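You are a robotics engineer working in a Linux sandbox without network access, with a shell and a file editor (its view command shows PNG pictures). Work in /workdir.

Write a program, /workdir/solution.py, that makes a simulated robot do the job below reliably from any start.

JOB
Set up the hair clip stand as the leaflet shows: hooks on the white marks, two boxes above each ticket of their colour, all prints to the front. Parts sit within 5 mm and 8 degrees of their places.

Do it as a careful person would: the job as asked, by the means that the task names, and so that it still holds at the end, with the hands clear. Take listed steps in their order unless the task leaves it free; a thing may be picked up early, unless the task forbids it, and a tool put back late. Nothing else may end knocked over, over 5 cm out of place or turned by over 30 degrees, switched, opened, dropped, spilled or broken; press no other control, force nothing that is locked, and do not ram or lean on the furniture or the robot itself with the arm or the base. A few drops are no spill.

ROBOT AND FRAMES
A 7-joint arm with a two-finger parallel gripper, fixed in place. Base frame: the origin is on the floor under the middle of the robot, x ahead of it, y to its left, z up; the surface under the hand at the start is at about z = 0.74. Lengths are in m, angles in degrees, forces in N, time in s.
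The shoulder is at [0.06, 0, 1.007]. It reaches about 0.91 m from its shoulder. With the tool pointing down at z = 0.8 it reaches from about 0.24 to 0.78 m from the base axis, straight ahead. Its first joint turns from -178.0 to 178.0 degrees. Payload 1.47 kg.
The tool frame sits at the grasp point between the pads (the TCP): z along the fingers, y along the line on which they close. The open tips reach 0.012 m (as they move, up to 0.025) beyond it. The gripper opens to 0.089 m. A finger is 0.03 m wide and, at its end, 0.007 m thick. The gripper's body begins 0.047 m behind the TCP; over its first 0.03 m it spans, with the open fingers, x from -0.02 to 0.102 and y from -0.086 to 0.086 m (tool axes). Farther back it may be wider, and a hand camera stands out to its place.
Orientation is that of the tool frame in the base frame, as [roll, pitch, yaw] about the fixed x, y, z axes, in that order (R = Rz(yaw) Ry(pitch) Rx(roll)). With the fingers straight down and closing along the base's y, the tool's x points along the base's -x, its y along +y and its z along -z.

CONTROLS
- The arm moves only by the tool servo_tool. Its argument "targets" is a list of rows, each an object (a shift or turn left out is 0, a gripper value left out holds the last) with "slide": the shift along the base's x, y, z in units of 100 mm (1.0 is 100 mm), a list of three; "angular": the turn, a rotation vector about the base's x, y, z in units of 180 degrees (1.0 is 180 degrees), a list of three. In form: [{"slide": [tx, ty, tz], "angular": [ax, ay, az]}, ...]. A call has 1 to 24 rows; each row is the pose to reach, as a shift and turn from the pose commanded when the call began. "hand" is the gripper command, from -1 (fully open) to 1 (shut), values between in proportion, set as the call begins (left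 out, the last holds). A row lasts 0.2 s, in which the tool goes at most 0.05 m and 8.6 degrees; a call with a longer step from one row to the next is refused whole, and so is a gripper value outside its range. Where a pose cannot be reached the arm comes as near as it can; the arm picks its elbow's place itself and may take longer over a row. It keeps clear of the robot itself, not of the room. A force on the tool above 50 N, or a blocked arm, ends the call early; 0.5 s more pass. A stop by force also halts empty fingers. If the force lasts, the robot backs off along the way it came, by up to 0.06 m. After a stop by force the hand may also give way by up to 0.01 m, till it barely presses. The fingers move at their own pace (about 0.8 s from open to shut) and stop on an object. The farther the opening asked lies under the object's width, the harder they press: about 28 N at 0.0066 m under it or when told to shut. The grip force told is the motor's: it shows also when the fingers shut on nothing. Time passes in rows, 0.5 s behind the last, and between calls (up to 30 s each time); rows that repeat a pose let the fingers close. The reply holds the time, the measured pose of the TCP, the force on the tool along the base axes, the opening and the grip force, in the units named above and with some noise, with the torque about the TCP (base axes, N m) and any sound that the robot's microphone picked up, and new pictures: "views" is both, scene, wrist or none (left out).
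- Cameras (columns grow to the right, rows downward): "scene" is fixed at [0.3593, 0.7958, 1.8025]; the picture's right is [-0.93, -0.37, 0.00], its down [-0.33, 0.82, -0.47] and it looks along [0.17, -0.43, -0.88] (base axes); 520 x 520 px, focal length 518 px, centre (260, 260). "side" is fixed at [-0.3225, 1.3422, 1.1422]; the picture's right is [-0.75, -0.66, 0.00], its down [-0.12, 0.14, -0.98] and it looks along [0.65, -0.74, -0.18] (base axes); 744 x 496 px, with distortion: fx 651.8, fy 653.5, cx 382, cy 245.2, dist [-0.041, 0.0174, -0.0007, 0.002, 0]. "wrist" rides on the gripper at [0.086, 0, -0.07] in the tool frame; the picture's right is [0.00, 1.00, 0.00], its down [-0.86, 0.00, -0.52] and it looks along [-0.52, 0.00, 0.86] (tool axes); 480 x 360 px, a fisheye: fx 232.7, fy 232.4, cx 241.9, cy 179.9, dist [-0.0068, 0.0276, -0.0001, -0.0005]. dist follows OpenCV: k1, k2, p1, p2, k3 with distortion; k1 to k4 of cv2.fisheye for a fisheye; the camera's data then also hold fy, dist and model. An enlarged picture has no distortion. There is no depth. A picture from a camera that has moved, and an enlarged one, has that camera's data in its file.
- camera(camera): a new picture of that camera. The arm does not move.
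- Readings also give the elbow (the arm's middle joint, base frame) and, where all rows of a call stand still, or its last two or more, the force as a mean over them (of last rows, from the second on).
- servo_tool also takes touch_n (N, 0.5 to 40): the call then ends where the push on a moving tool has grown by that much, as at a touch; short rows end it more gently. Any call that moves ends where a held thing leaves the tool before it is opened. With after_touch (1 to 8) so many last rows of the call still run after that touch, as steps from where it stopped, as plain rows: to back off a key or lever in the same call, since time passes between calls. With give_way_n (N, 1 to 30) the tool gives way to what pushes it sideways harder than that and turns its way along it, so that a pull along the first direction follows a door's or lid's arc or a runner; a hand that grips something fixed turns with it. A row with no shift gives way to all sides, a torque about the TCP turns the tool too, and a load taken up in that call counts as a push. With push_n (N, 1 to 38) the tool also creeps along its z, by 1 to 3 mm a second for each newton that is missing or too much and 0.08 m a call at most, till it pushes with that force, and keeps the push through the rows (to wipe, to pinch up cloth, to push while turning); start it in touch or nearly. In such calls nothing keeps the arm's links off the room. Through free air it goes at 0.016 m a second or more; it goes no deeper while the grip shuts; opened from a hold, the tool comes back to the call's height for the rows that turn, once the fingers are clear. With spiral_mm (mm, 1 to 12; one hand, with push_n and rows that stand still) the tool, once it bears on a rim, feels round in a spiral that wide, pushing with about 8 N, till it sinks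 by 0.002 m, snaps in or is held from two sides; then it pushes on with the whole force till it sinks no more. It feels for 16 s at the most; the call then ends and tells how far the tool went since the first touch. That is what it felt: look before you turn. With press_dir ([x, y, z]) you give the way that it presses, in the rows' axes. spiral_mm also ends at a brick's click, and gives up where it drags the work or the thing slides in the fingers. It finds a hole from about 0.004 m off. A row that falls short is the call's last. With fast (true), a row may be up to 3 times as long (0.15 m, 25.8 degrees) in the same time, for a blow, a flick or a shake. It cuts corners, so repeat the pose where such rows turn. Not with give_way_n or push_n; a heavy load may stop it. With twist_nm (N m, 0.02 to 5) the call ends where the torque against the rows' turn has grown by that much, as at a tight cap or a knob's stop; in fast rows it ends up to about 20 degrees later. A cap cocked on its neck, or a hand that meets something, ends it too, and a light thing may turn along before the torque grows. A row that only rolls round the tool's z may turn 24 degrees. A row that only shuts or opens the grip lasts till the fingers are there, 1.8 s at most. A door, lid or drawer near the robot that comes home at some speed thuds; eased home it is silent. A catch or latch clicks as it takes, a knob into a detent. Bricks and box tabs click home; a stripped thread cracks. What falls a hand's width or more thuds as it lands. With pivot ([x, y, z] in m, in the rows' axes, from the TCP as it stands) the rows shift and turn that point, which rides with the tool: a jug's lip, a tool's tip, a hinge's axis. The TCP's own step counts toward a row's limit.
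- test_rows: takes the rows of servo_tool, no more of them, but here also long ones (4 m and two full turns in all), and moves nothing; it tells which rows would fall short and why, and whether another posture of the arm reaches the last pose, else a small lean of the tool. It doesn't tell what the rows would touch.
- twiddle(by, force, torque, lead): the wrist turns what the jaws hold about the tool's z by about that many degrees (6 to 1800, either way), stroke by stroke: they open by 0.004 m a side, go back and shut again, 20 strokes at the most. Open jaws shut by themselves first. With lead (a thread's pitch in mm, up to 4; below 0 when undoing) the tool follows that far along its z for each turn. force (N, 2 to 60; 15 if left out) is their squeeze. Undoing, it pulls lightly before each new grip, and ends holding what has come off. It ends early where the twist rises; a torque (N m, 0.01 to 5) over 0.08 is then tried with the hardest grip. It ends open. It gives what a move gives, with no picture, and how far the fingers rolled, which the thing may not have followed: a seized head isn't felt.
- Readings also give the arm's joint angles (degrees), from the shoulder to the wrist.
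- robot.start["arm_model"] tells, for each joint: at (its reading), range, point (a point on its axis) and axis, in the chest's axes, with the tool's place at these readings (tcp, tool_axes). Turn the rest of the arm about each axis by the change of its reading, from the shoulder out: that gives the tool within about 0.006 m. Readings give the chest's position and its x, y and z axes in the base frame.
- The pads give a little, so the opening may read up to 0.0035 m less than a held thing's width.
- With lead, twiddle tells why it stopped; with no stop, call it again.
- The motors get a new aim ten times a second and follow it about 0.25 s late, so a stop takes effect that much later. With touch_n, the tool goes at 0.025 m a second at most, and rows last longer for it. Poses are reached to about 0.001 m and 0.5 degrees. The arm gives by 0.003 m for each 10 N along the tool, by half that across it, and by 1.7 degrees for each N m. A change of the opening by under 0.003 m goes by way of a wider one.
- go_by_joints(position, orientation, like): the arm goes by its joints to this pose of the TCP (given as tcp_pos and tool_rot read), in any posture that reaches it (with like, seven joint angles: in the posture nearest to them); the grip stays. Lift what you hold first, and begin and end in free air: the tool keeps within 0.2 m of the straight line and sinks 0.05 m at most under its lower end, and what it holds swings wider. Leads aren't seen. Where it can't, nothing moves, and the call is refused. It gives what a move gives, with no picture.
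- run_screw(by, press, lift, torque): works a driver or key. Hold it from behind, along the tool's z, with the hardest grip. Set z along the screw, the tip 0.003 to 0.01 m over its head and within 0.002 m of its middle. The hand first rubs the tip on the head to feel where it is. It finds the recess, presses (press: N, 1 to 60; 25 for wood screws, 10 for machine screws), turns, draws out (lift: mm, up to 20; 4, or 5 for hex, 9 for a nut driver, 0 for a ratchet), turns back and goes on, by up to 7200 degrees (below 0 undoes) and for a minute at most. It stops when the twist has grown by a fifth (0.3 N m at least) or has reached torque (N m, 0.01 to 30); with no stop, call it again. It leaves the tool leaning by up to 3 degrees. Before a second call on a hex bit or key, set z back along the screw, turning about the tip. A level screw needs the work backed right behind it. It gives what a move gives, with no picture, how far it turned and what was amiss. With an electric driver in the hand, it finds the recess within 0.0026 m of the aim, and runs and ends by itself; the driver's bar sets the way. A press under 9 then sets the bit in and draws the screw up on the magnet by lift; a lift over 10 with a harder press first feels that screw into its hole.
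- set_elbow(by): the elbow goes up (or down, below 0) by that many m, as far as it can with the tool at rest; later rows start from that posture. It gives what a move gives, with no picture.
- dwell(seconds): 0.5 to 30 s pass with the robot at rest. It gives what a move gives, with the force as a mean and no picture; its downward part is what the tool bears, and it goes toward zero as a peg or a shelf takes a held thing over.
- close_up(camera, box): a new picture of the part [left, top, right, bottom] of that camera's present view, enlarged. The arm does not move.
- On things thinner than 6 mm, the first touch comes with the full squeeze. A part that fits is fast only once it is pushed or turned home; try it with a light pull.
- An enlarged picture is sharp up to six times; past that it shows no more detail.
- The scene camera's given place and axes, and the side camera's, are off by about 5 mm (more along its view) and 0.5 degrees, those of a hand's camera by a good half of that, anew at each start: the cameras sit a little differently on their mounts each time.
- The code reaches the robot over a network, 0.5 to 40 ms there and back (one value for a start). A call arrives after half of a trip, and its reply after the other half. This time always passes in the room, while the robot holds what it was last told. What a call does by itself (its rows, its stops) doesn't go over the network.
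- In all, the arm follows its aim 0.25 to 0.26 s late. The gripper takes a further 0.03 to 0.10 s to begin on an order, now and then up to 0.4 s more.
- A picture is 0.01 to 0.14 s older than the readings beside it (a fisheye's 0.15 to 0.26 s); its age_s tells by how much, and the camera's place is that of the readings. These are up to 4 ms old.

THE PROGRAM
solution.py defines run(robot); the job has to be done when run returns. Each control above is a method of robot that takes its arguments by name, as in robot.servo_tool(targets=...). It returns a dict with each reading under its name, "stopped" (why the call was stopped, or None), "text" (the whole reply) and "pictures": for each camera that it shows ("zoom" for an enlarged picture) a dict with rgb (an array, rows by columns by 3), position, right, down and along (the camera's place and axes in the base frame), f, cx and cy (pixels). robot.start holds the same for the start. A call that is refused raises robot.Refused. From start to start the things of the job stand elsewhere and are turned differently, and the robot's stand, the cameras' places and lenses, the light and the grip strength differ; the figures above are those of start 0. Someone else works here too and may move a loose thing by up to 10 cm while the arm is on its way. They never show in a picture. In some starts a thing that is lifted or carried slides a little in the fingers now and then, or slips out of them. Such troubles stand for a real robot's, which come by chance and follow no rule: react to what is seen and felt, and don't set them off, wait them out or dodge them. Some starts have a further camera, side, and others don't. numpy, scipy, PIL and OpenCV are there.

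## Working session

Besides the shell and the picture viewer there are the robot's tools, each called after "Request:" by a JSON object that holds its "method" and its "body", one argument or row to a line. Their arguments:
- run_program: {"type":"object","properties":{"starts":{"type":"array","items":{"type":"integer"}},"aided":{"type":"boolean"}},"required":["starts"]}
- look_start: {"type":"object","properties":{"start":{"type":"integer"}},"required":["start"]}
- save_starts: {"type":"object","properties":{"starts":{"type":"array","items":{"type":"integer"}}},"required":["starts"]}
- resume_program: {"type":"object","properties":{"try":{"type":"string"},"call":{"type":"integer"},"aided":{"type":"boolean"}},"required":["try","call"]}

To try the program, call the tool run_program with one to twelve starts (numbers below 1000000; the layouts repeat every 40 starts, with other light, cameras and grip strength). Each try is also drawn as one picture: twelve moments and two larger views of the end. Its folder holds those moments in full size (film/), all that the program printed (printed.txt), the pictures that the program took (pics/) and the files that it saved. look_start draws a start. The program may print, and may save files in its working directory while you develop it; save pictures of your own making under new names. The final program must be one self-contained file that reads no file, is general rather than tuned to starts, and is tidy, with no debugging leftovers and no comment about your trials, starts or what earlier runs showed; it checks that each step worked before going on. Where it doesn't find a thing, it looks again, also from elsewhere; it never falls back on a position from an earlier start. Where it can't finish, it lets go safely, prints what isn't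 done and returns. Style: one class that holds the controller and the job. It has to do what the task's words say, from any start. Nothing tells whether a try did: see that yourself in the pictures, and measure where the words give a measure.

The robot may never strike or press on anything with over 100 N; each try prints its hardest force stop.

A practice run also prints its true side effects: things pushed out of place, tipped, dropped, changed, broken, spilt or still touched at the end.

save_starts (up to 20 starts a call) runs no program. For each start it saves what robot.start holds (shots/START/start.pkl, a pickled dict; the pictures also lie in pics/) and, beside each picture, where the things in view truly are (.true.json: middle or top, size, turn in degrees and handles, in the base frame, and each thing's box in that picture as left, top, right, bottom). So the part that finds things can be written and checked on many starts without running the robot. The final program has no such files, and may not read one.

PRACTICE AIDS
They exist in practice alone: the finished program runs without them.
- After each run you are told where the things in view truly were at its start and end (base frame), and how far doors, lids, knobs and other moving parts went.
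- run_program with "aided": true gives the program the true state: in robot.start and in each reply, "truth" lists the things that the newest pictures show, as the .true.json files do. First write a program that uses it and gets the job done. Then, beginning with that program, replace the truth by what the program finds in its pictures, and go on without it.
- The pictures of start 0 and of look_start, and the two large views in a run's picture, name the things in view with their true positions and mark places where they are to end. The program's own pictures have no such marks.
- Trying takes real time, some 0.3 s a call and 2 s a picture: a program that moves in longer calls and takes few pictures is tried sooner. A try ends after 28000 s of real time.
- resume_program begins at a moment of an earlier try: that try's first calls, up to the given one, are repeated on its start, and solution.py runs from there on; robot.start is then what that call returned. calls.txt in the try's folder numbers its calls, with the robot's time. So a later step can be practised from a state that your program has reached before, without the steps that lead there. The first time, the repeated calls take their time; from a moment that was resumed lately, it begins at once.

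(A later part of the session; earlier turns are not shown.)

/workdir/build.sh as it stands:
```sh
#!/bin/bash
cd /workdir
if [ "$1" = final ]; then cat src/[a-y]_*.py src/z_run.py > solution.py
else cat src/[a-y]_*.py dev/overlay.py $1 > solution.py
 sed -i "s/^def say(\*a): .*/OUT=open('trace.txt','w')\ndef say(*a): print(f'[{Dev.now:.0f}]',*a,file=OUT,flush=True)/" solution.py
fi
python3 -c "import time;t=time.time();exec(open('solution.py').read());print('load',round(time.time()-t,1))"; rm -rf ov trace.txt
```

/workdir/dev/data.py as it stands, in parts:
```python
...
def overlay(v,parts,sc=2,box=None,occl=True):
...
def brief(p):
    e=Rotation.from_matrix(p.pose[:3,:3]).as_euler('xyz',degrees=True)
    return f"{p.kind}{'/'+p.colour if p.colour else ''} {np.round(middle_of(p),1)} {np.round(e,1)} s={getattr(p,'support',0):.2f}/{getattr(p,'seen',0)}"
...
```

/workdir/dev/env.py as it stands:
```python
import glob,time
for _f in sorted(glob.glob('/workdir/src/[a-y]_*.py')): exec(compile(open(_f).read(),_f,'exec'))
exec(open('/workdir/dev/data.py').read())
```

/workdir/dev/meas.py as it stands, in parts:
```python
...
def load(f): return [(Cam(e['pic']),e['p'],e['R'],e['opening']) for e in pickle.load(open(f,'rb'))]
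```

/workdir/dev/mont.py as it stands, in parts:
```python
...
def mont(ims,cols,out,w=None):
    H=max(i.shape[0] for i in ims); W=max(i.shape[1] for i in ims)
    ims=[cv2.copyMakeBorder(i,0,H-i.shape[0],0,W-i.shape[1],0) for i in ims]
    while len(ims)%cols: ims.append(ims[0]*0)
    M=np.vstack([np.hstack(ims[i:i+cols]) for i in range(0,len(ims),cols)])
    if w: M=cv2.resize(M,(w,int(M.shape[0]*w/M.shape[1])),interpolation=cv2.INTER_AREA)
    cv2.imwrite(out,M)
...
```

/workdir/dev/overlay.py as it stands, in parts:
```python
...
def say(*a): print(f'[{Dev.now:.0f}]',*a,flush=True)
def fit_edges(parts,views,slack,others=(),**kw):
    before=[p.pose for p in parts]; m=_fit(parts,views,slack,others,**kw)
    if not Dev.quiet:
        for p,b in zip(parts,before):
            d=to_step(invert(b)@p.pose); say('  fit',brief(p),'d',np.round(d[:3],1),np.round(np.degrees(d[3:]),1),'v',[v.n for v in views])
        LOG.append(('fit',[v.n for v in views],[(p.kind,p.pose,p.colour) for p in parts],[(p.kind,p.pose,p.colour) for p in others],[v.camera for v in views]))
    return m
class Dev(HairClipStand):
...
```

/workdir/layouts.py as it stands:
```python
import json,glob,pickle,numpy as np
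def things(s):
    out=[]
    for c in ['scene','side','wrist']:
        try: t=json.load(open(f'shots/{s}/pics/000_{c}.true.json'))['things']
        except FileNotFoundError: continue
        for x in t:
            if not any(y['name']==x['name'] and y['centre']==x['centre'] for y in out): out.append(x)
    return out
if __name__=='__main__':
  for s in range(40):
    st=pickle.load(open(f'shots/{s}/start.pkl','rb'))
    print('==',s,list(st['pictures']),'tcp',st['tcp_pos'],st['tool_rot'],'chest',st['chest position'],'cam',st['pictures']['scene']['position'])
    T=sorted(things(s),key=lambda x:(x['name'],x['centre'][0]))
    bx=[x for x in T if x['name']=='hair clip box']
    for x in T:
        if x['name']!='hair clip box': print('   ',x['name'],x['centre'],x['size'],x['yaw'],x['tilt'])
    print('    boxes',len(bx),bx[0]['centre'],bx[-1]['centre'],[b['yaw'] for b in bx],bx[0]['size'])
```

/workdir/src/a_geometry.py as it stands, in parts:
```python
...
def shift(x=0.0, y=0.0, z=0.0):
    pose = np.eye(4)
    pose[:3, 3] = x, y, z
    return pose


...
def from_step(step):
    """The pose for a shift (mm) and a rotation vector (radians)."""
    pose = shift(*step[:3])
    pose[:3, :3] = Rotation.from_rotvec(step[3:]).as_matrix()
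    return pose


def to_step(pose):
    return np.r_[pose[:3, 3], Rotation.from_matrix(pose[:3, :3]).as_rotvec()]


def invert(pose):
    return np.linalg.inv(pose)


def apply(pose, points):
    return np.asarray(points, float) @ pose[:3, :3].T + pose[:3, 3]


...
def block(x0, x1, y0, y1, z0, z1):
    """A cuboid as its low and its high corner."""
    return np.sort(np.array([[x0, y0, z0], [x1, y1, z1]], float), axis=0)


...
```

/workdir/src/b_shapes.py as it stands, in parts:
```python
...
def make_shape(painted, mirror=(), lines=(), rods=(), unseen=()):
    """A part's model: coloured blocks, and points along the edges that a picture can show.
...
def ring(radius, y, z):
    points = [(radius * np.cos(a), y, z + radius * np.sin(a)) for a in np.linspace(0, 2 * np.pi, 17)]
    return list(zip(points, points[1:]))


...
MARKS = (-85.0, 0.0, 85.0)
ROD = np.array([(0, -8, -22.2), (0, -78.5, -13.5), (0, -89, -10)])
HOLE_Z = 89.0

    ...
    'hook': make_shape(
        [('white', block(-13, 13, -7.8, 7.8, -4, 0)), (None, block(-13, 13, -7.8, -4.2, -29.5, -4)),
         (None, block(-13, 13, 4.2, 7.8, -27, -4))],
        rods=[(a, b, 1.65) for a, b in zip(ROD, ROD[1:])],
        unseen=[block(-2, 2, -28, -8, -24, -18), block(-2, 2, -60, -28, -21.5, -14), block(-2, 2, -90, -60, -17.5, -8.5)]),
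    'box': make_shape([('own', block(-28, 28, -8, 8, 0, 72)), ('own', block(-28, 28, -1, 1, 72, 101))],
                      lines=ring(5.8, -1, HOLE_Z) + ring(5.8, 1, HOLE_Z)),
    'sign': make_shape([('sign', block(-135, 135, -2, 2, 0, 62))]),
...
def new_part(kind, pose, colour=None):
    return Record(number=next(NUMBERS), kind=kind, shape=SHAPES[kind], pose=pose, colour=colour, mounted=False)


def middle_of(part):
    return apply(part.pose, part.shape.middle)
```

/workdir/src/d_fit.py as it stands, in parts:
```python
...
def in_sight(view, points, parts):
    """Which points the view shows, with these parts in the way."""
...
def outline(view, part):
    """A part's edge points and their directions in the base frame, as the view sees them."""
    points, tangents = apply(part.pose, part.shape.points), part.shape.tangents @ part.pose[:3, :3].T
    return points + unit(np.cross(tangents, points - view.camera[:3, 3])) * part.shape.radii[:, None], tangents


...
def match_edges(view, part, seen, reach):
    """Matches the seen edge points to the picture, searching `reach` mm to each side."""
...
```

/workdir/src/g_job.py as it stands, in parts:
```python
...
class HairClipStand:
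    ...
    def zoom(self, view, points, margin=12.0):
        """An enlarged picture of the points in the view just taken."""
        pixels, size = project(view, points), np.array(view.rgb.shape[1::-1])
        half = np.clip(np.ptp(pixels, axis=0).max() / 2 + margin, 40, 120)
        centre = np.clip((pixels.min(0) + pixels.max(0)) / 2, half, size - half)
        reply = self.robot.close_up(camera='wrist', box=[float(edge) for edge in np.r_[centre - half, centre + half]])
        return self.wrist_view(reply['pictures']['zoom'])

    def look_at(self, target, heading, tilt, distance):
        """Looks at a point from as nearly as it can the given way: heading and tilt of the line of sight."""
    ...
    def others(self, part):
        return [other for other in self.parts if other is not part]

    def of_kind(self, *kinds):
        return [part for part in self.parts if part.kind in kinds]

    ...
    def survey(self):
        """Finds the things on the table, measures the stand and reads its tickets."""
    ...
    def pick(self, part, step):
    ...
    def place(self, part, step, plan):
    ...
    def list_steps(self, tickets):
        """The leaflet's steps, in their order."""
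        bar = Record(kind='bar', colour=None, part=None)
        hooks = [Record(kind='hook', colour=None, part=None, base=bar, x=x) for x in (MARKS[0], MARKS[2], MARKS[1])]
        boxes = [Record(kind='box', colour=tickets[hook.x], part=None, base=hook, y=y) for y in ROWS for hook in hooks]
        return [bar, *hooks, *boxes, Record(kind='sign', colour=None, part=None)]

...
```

View /workdir/runs/012_start20/film.png

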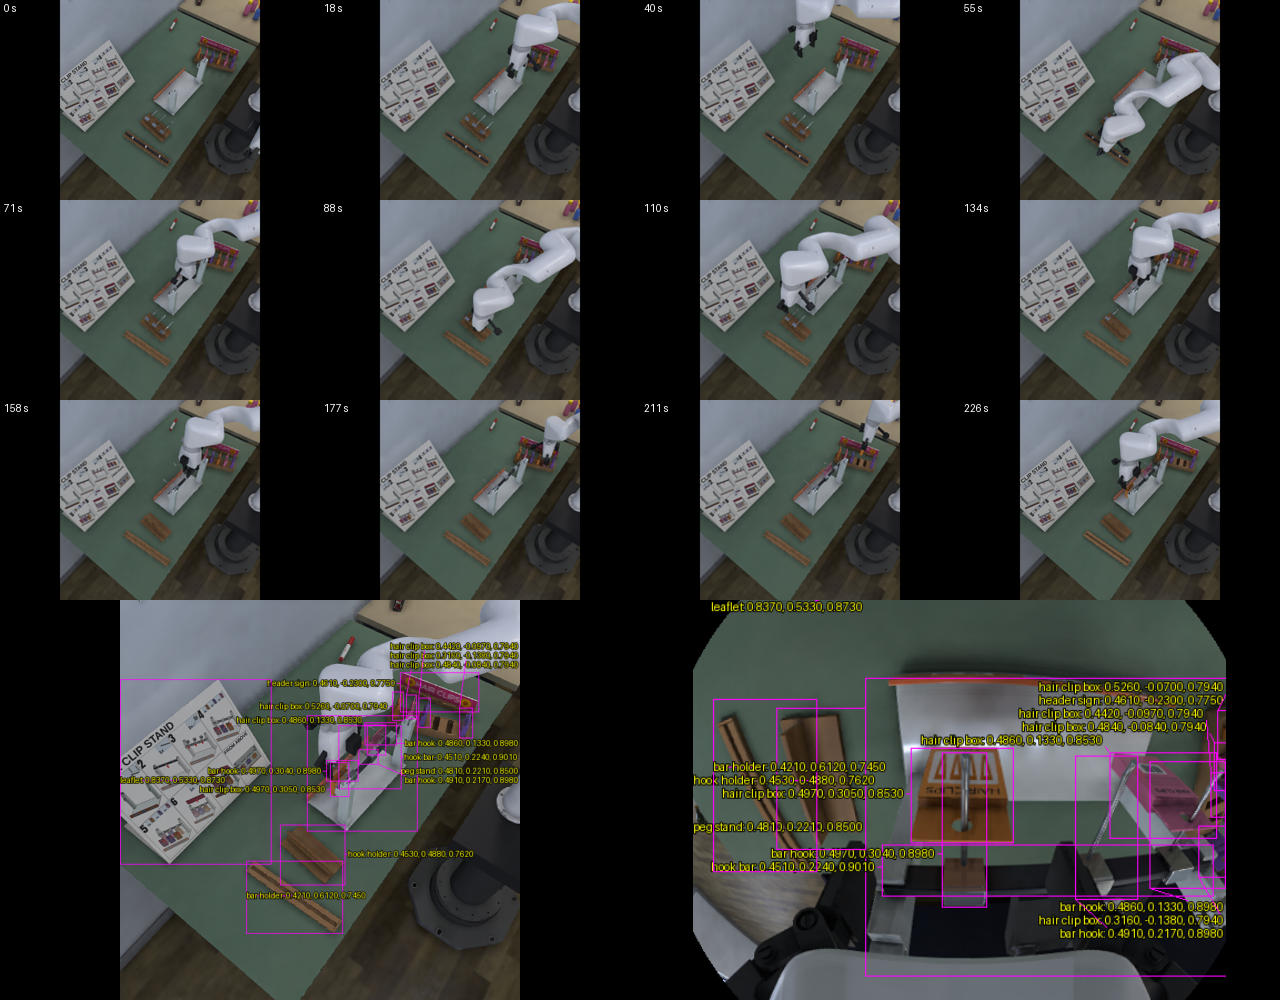

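```bash
cd /workdir; cat dev/mont.py; cat >> dev/data.py <<'EOF'
def load_run(d):
    L=pickle.load(open(f'/workdir/runs/{d}/log.pkl','rb'))
    for v in L['views']: v.rgb=cv2.imdecode(v.rgb,1)
    return L
def fits_of(L,n):
    return [e for e in L['log'] if n in e[1]]
def show_fit(L,n,k=0,sc=1,box=None,plain=False):
    v=L['views'][n]; es=fits_of(L,n)
    if plain or not es: return overlay(v,[],sc,box)
    e=es[k]; v.camera=e[4][e[1].index(n)]
    return overlay(v,[new_part(*p) for p in e[2]],sc,box)
EOF
cat > /tmp/t.py <<'EOF'
exec(open('/workdir/dev/env.py').read())
L=load_run('012_start20')
ims=[show_fit(L,n) for n in (20,22,24,34,38,40)]
cv2.imwrite('/workdir/v/a.png',np.vstack([np.hstack(ims[:3]),np.hstack(ims[3:])]))
EOF
python3 /tmp/t.py
```

```text
import sys,pickle,cv2,numpy as np
def mont(ims,cols,out,w=None):
    H=max(i.shape[0] for i in ims); W=max(i.shape[1] for i in ims)
    ims=[cv2.copyMakeBorder(i,0,H-i.shape[0],0,W-i.shape[1],0) for i in ims]
    while len(ims)%cols: ims.append(ims[0]*0)
    M=np.vstack([np.hstack(ims[i:i+cols]) for i in range(0,len(ims),cols)])
    if w: M=cv2.resize(M,(w,int(M.shape[0]*w/M.shape[1])),interpolation=cv2.INTER_AREA)
    cv2.imwrite(out,M)
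if __name__=='__main__':
    log=pickle.load(open(sys.argv[1],'rb')); a,b=int(sys.argv[2]),int(sys.argv[3]); cols=int(sys.argv[4]) if len(sys.argv)>4 else 4
    ims=[]
    for i,e in list(enumerate(log))[a:b]:
        im=e['pic']['rgb'][:,:,::-1].copy(); cv2.putText(im,f"{i} {e['tag']}",(3,14),0,0.5,(0,255,255),1); ims.append(im)
    mont(ims,cols,'v/m.png')
```

View /workdir/v/a.png

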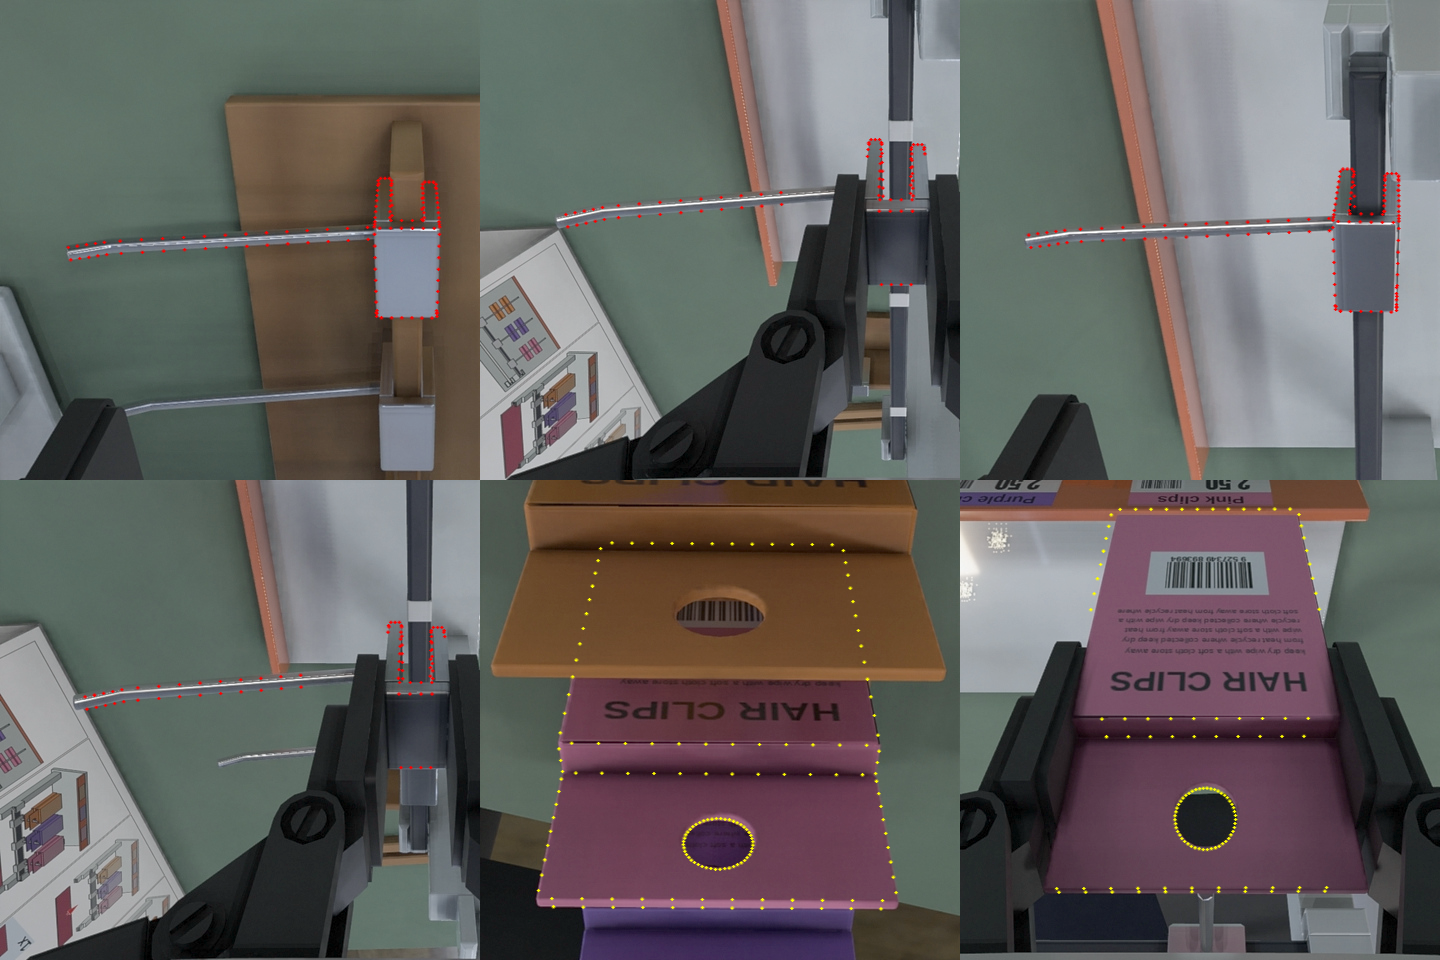

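```bash
cd /workdir; cat > dev/x_calib.py <<'EOF'
def _run(s):
    s.steps = s.list_steps(s.survey())
    def orbit(part,dist,tilts):
        m=middle_of(part); y=np.degrees(np.arctan2(part.pose[1,1],part.pose[0,1])); vs=[]
        for sw,t in tilts:
            try: v=s.look_at(m,y+sw,t,dist)
            except RuntimeError as e: say(e); continue
            vs+=[v,s.zoom(v,apply(part.pose,part.shape.points))]
            if part.kind=='hook': vs.append(s.zoom(v,apply(part.pose,[[-15,-15,0],[15,15,-30],[-15,15,0],[15,-15,-30]])))
        fit_edges([part],vs,[3,3,2,3,3,3],s.others(part))
    for step in s.steps[:2]+s.steps[4:5]:
        part = max((part for part in s.of_kind(step.kind) if part.colour == step.colour and not part.mounted), key=lambda part: middle_of(part)[2])
        s.place(part, step, s.pick(part, step))
        if step.kind=='hook': orbit(part,170,[(0,45),(45,40),(90,45),(135,40),(180,45),(225,40),(270,45),(315,40),(0,0)])
        if step.kind=='box': orbit(part,190,[(0,55),(45,50),(90,45),(180,30),(270,45),(315,50),(0,5)])
Dev.run=_run
EOF
./build.sh dev/x_calib.py
```

```text
load 0.5
```

Request:
{"method": "run_program", "body": {
  "starts": [13,15]
}}

```text
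start 13: the program ran to its end; ended at 185 s after 153 calls; force stops 0; side effects: none; picture: runs/013_start13/film.png
truly, at the start (base frame, m): peg stand middle [0.566, 0.151, 0.85], turned -160.0 degrees; hook bar middle [0.433, 0.617, 0.755], turned -8.0 degrees; header sign middle [0.448, -0.224, 0.775], turned 160.0 degrees; bar hook middle [0.369, 0.39, 0.773], turned 26.0 degrees; hair clip box middle [0.353, -0.093, 0.794], turned -84.0 degrees; hair clip box middle [0.484, -0.079, 0.794], turned -84.0 degrees; bar hook middle [0.419, 0.415, 0.773], turned 26.0 degrees; hair clip box middle [0.309, -0.097, 0.794], turned -84.0 degrees; hair clip box middle [0.441, -0.084, 0.794], turned -84.0 degrees; bar hook middle [0.468, 0.439, 0.773], turned 26.0 degrees; hair clip box middle [0.397, -0.088, 0.794], turned -84.0 degrees; hair clip box middle [0.528, -0.074, 0.794], turned -84.0 degrees; hook holder middle [0.405, 0.442, 0.762], turned 26.0 degrees
truly, at the end (base frame, m): peg stand middle [0.566, 0.151, 0.85], turned -160.0 degrees; hook bar middle [0.577, 0.123, 0.901], turned -160.0 degrees; header sign middle [0.448, -0.224, 0.775], turned 160.0 degrees; bar hook middle [0.644, 0.191, 0.898], turned -160.0 degrees; hair clip box middle [0.645, 0.19, 0.853], turned 20.0 degrees; hair clip box middle [0.484, -0.079, 0.794], turned -84.0 degrees; bar hook middle [0.419, 0.414, 0.773], turned 27.0 degrees; hair clip box middle [0.309, -0.097, 0.794], turned -84.0 degrees; hair clip box middle [0.441, -0.083, 0.794], turned -84.0 degrees; bar hook middle [0.468, 0.439, 0.773], turned 27.0 degrees; hair clip box middle [0.397, -0.088, 0.794], turned -84.0 degrees; hair clip box middle [0.528, -0.074, 0.794], turned -84.0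 degrees; hook holder middle [0.406, 0.441, 0.762], turned 27.0 degrees; leaflet middle [0.759, 0.587, 0.873], turned -76.0 degrees; slotted carton middle [0.419, -0.086, 0.756], turned -84.0 degrees

start 15: the program ran to its end; ended at 196 s after 154 calls; force stops 0; side effects: none; picture: runs/013_start15/film.png
truly, at the start (base frame, m): peg stand middle [0.503, 0.283, 0.85], turned -163.0 degrees; hook bar middle [0.505, 0.583, 0.751], turned 5.0 degrees; header sign middle [0.448, -0.147, 0.775], turned -177.0 degrees; bar hook middle [0.379, 0.475, 0.773], turned 2.0 degrees; hair clip box middle [0.483, -0.025, 0.794], turned -101.0 degrees; hair clip box middle [0.613, -0.05, 0.794], turned -101.0 degrees; bar hook middle [0.434, 0.477, 0.773], turned 2.0 degrees; hair clip box middle [0.44, -0.017, 0.794], turned -101.0 degrees; hair clip box middle [0.57, -0.042, 0.794], turned -101.0 degrees; bar hook middle [0.489, 0.479, 0.773], turned 2.0 degrees; hair clip box middle [0.526, -0.034, 0.794], turned -101.0 degrees; hair clip box middle [0.656, -0.058, 0.794], turned -101.0 degrees; slotted carton middle [0.548, -0.038, 0.756], turned -101.0 degrees; sign holder middle [0.448, -0.147, 0.75], turned 3.0 degrees
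truly, at the end (base frame, m): peg stand middle [0.503, 0.283, 0.85], turned -163.0 degrees; hook bar middle [0.512, 0.255, 0.901], turned 17.0 degrees; header sign middle [0.448, -0.147, 0.775], turned -177.0 degrees; bar hook middle [0.583, 0.318, 0.898], turned -163.0 degrees; hair clip box middle [0.483, -0.025, 0.794], turned -101.0 degrees; hair clip box middle [0.584, 0.314, 0.853], turned -163.0 degrees; bar hook middle [0.434, 0.477, 0.773], turned 2.0 degrees; hair clip box middle [0.44, -0.017, 0.794], turned -101.0 degrees; hair clip box middle [0.57, -0.042, 0.794], turned -101.0 degrees; bar hook middle [0.489, 0.479, 0.773], turned 2.0 degrees; hair clip box middle [0.526, -0.034, 0.794], turned -101.0 degrees; hair clip box middle [0.656, -0.058, 0.794], turned -101.0 degrees; hook holder middle [0.433, 0.507, 0.762], turned 2.0 degrees; bar holder middle [0.456, 0.64, 0.745], turned 0.0 degrees; leaflet middle [0.798, 0.644, 0.873], turned -96.0 degrees; slotted carton middle [0.548, -0.038, 0.756], turned -101.0 degrees
```

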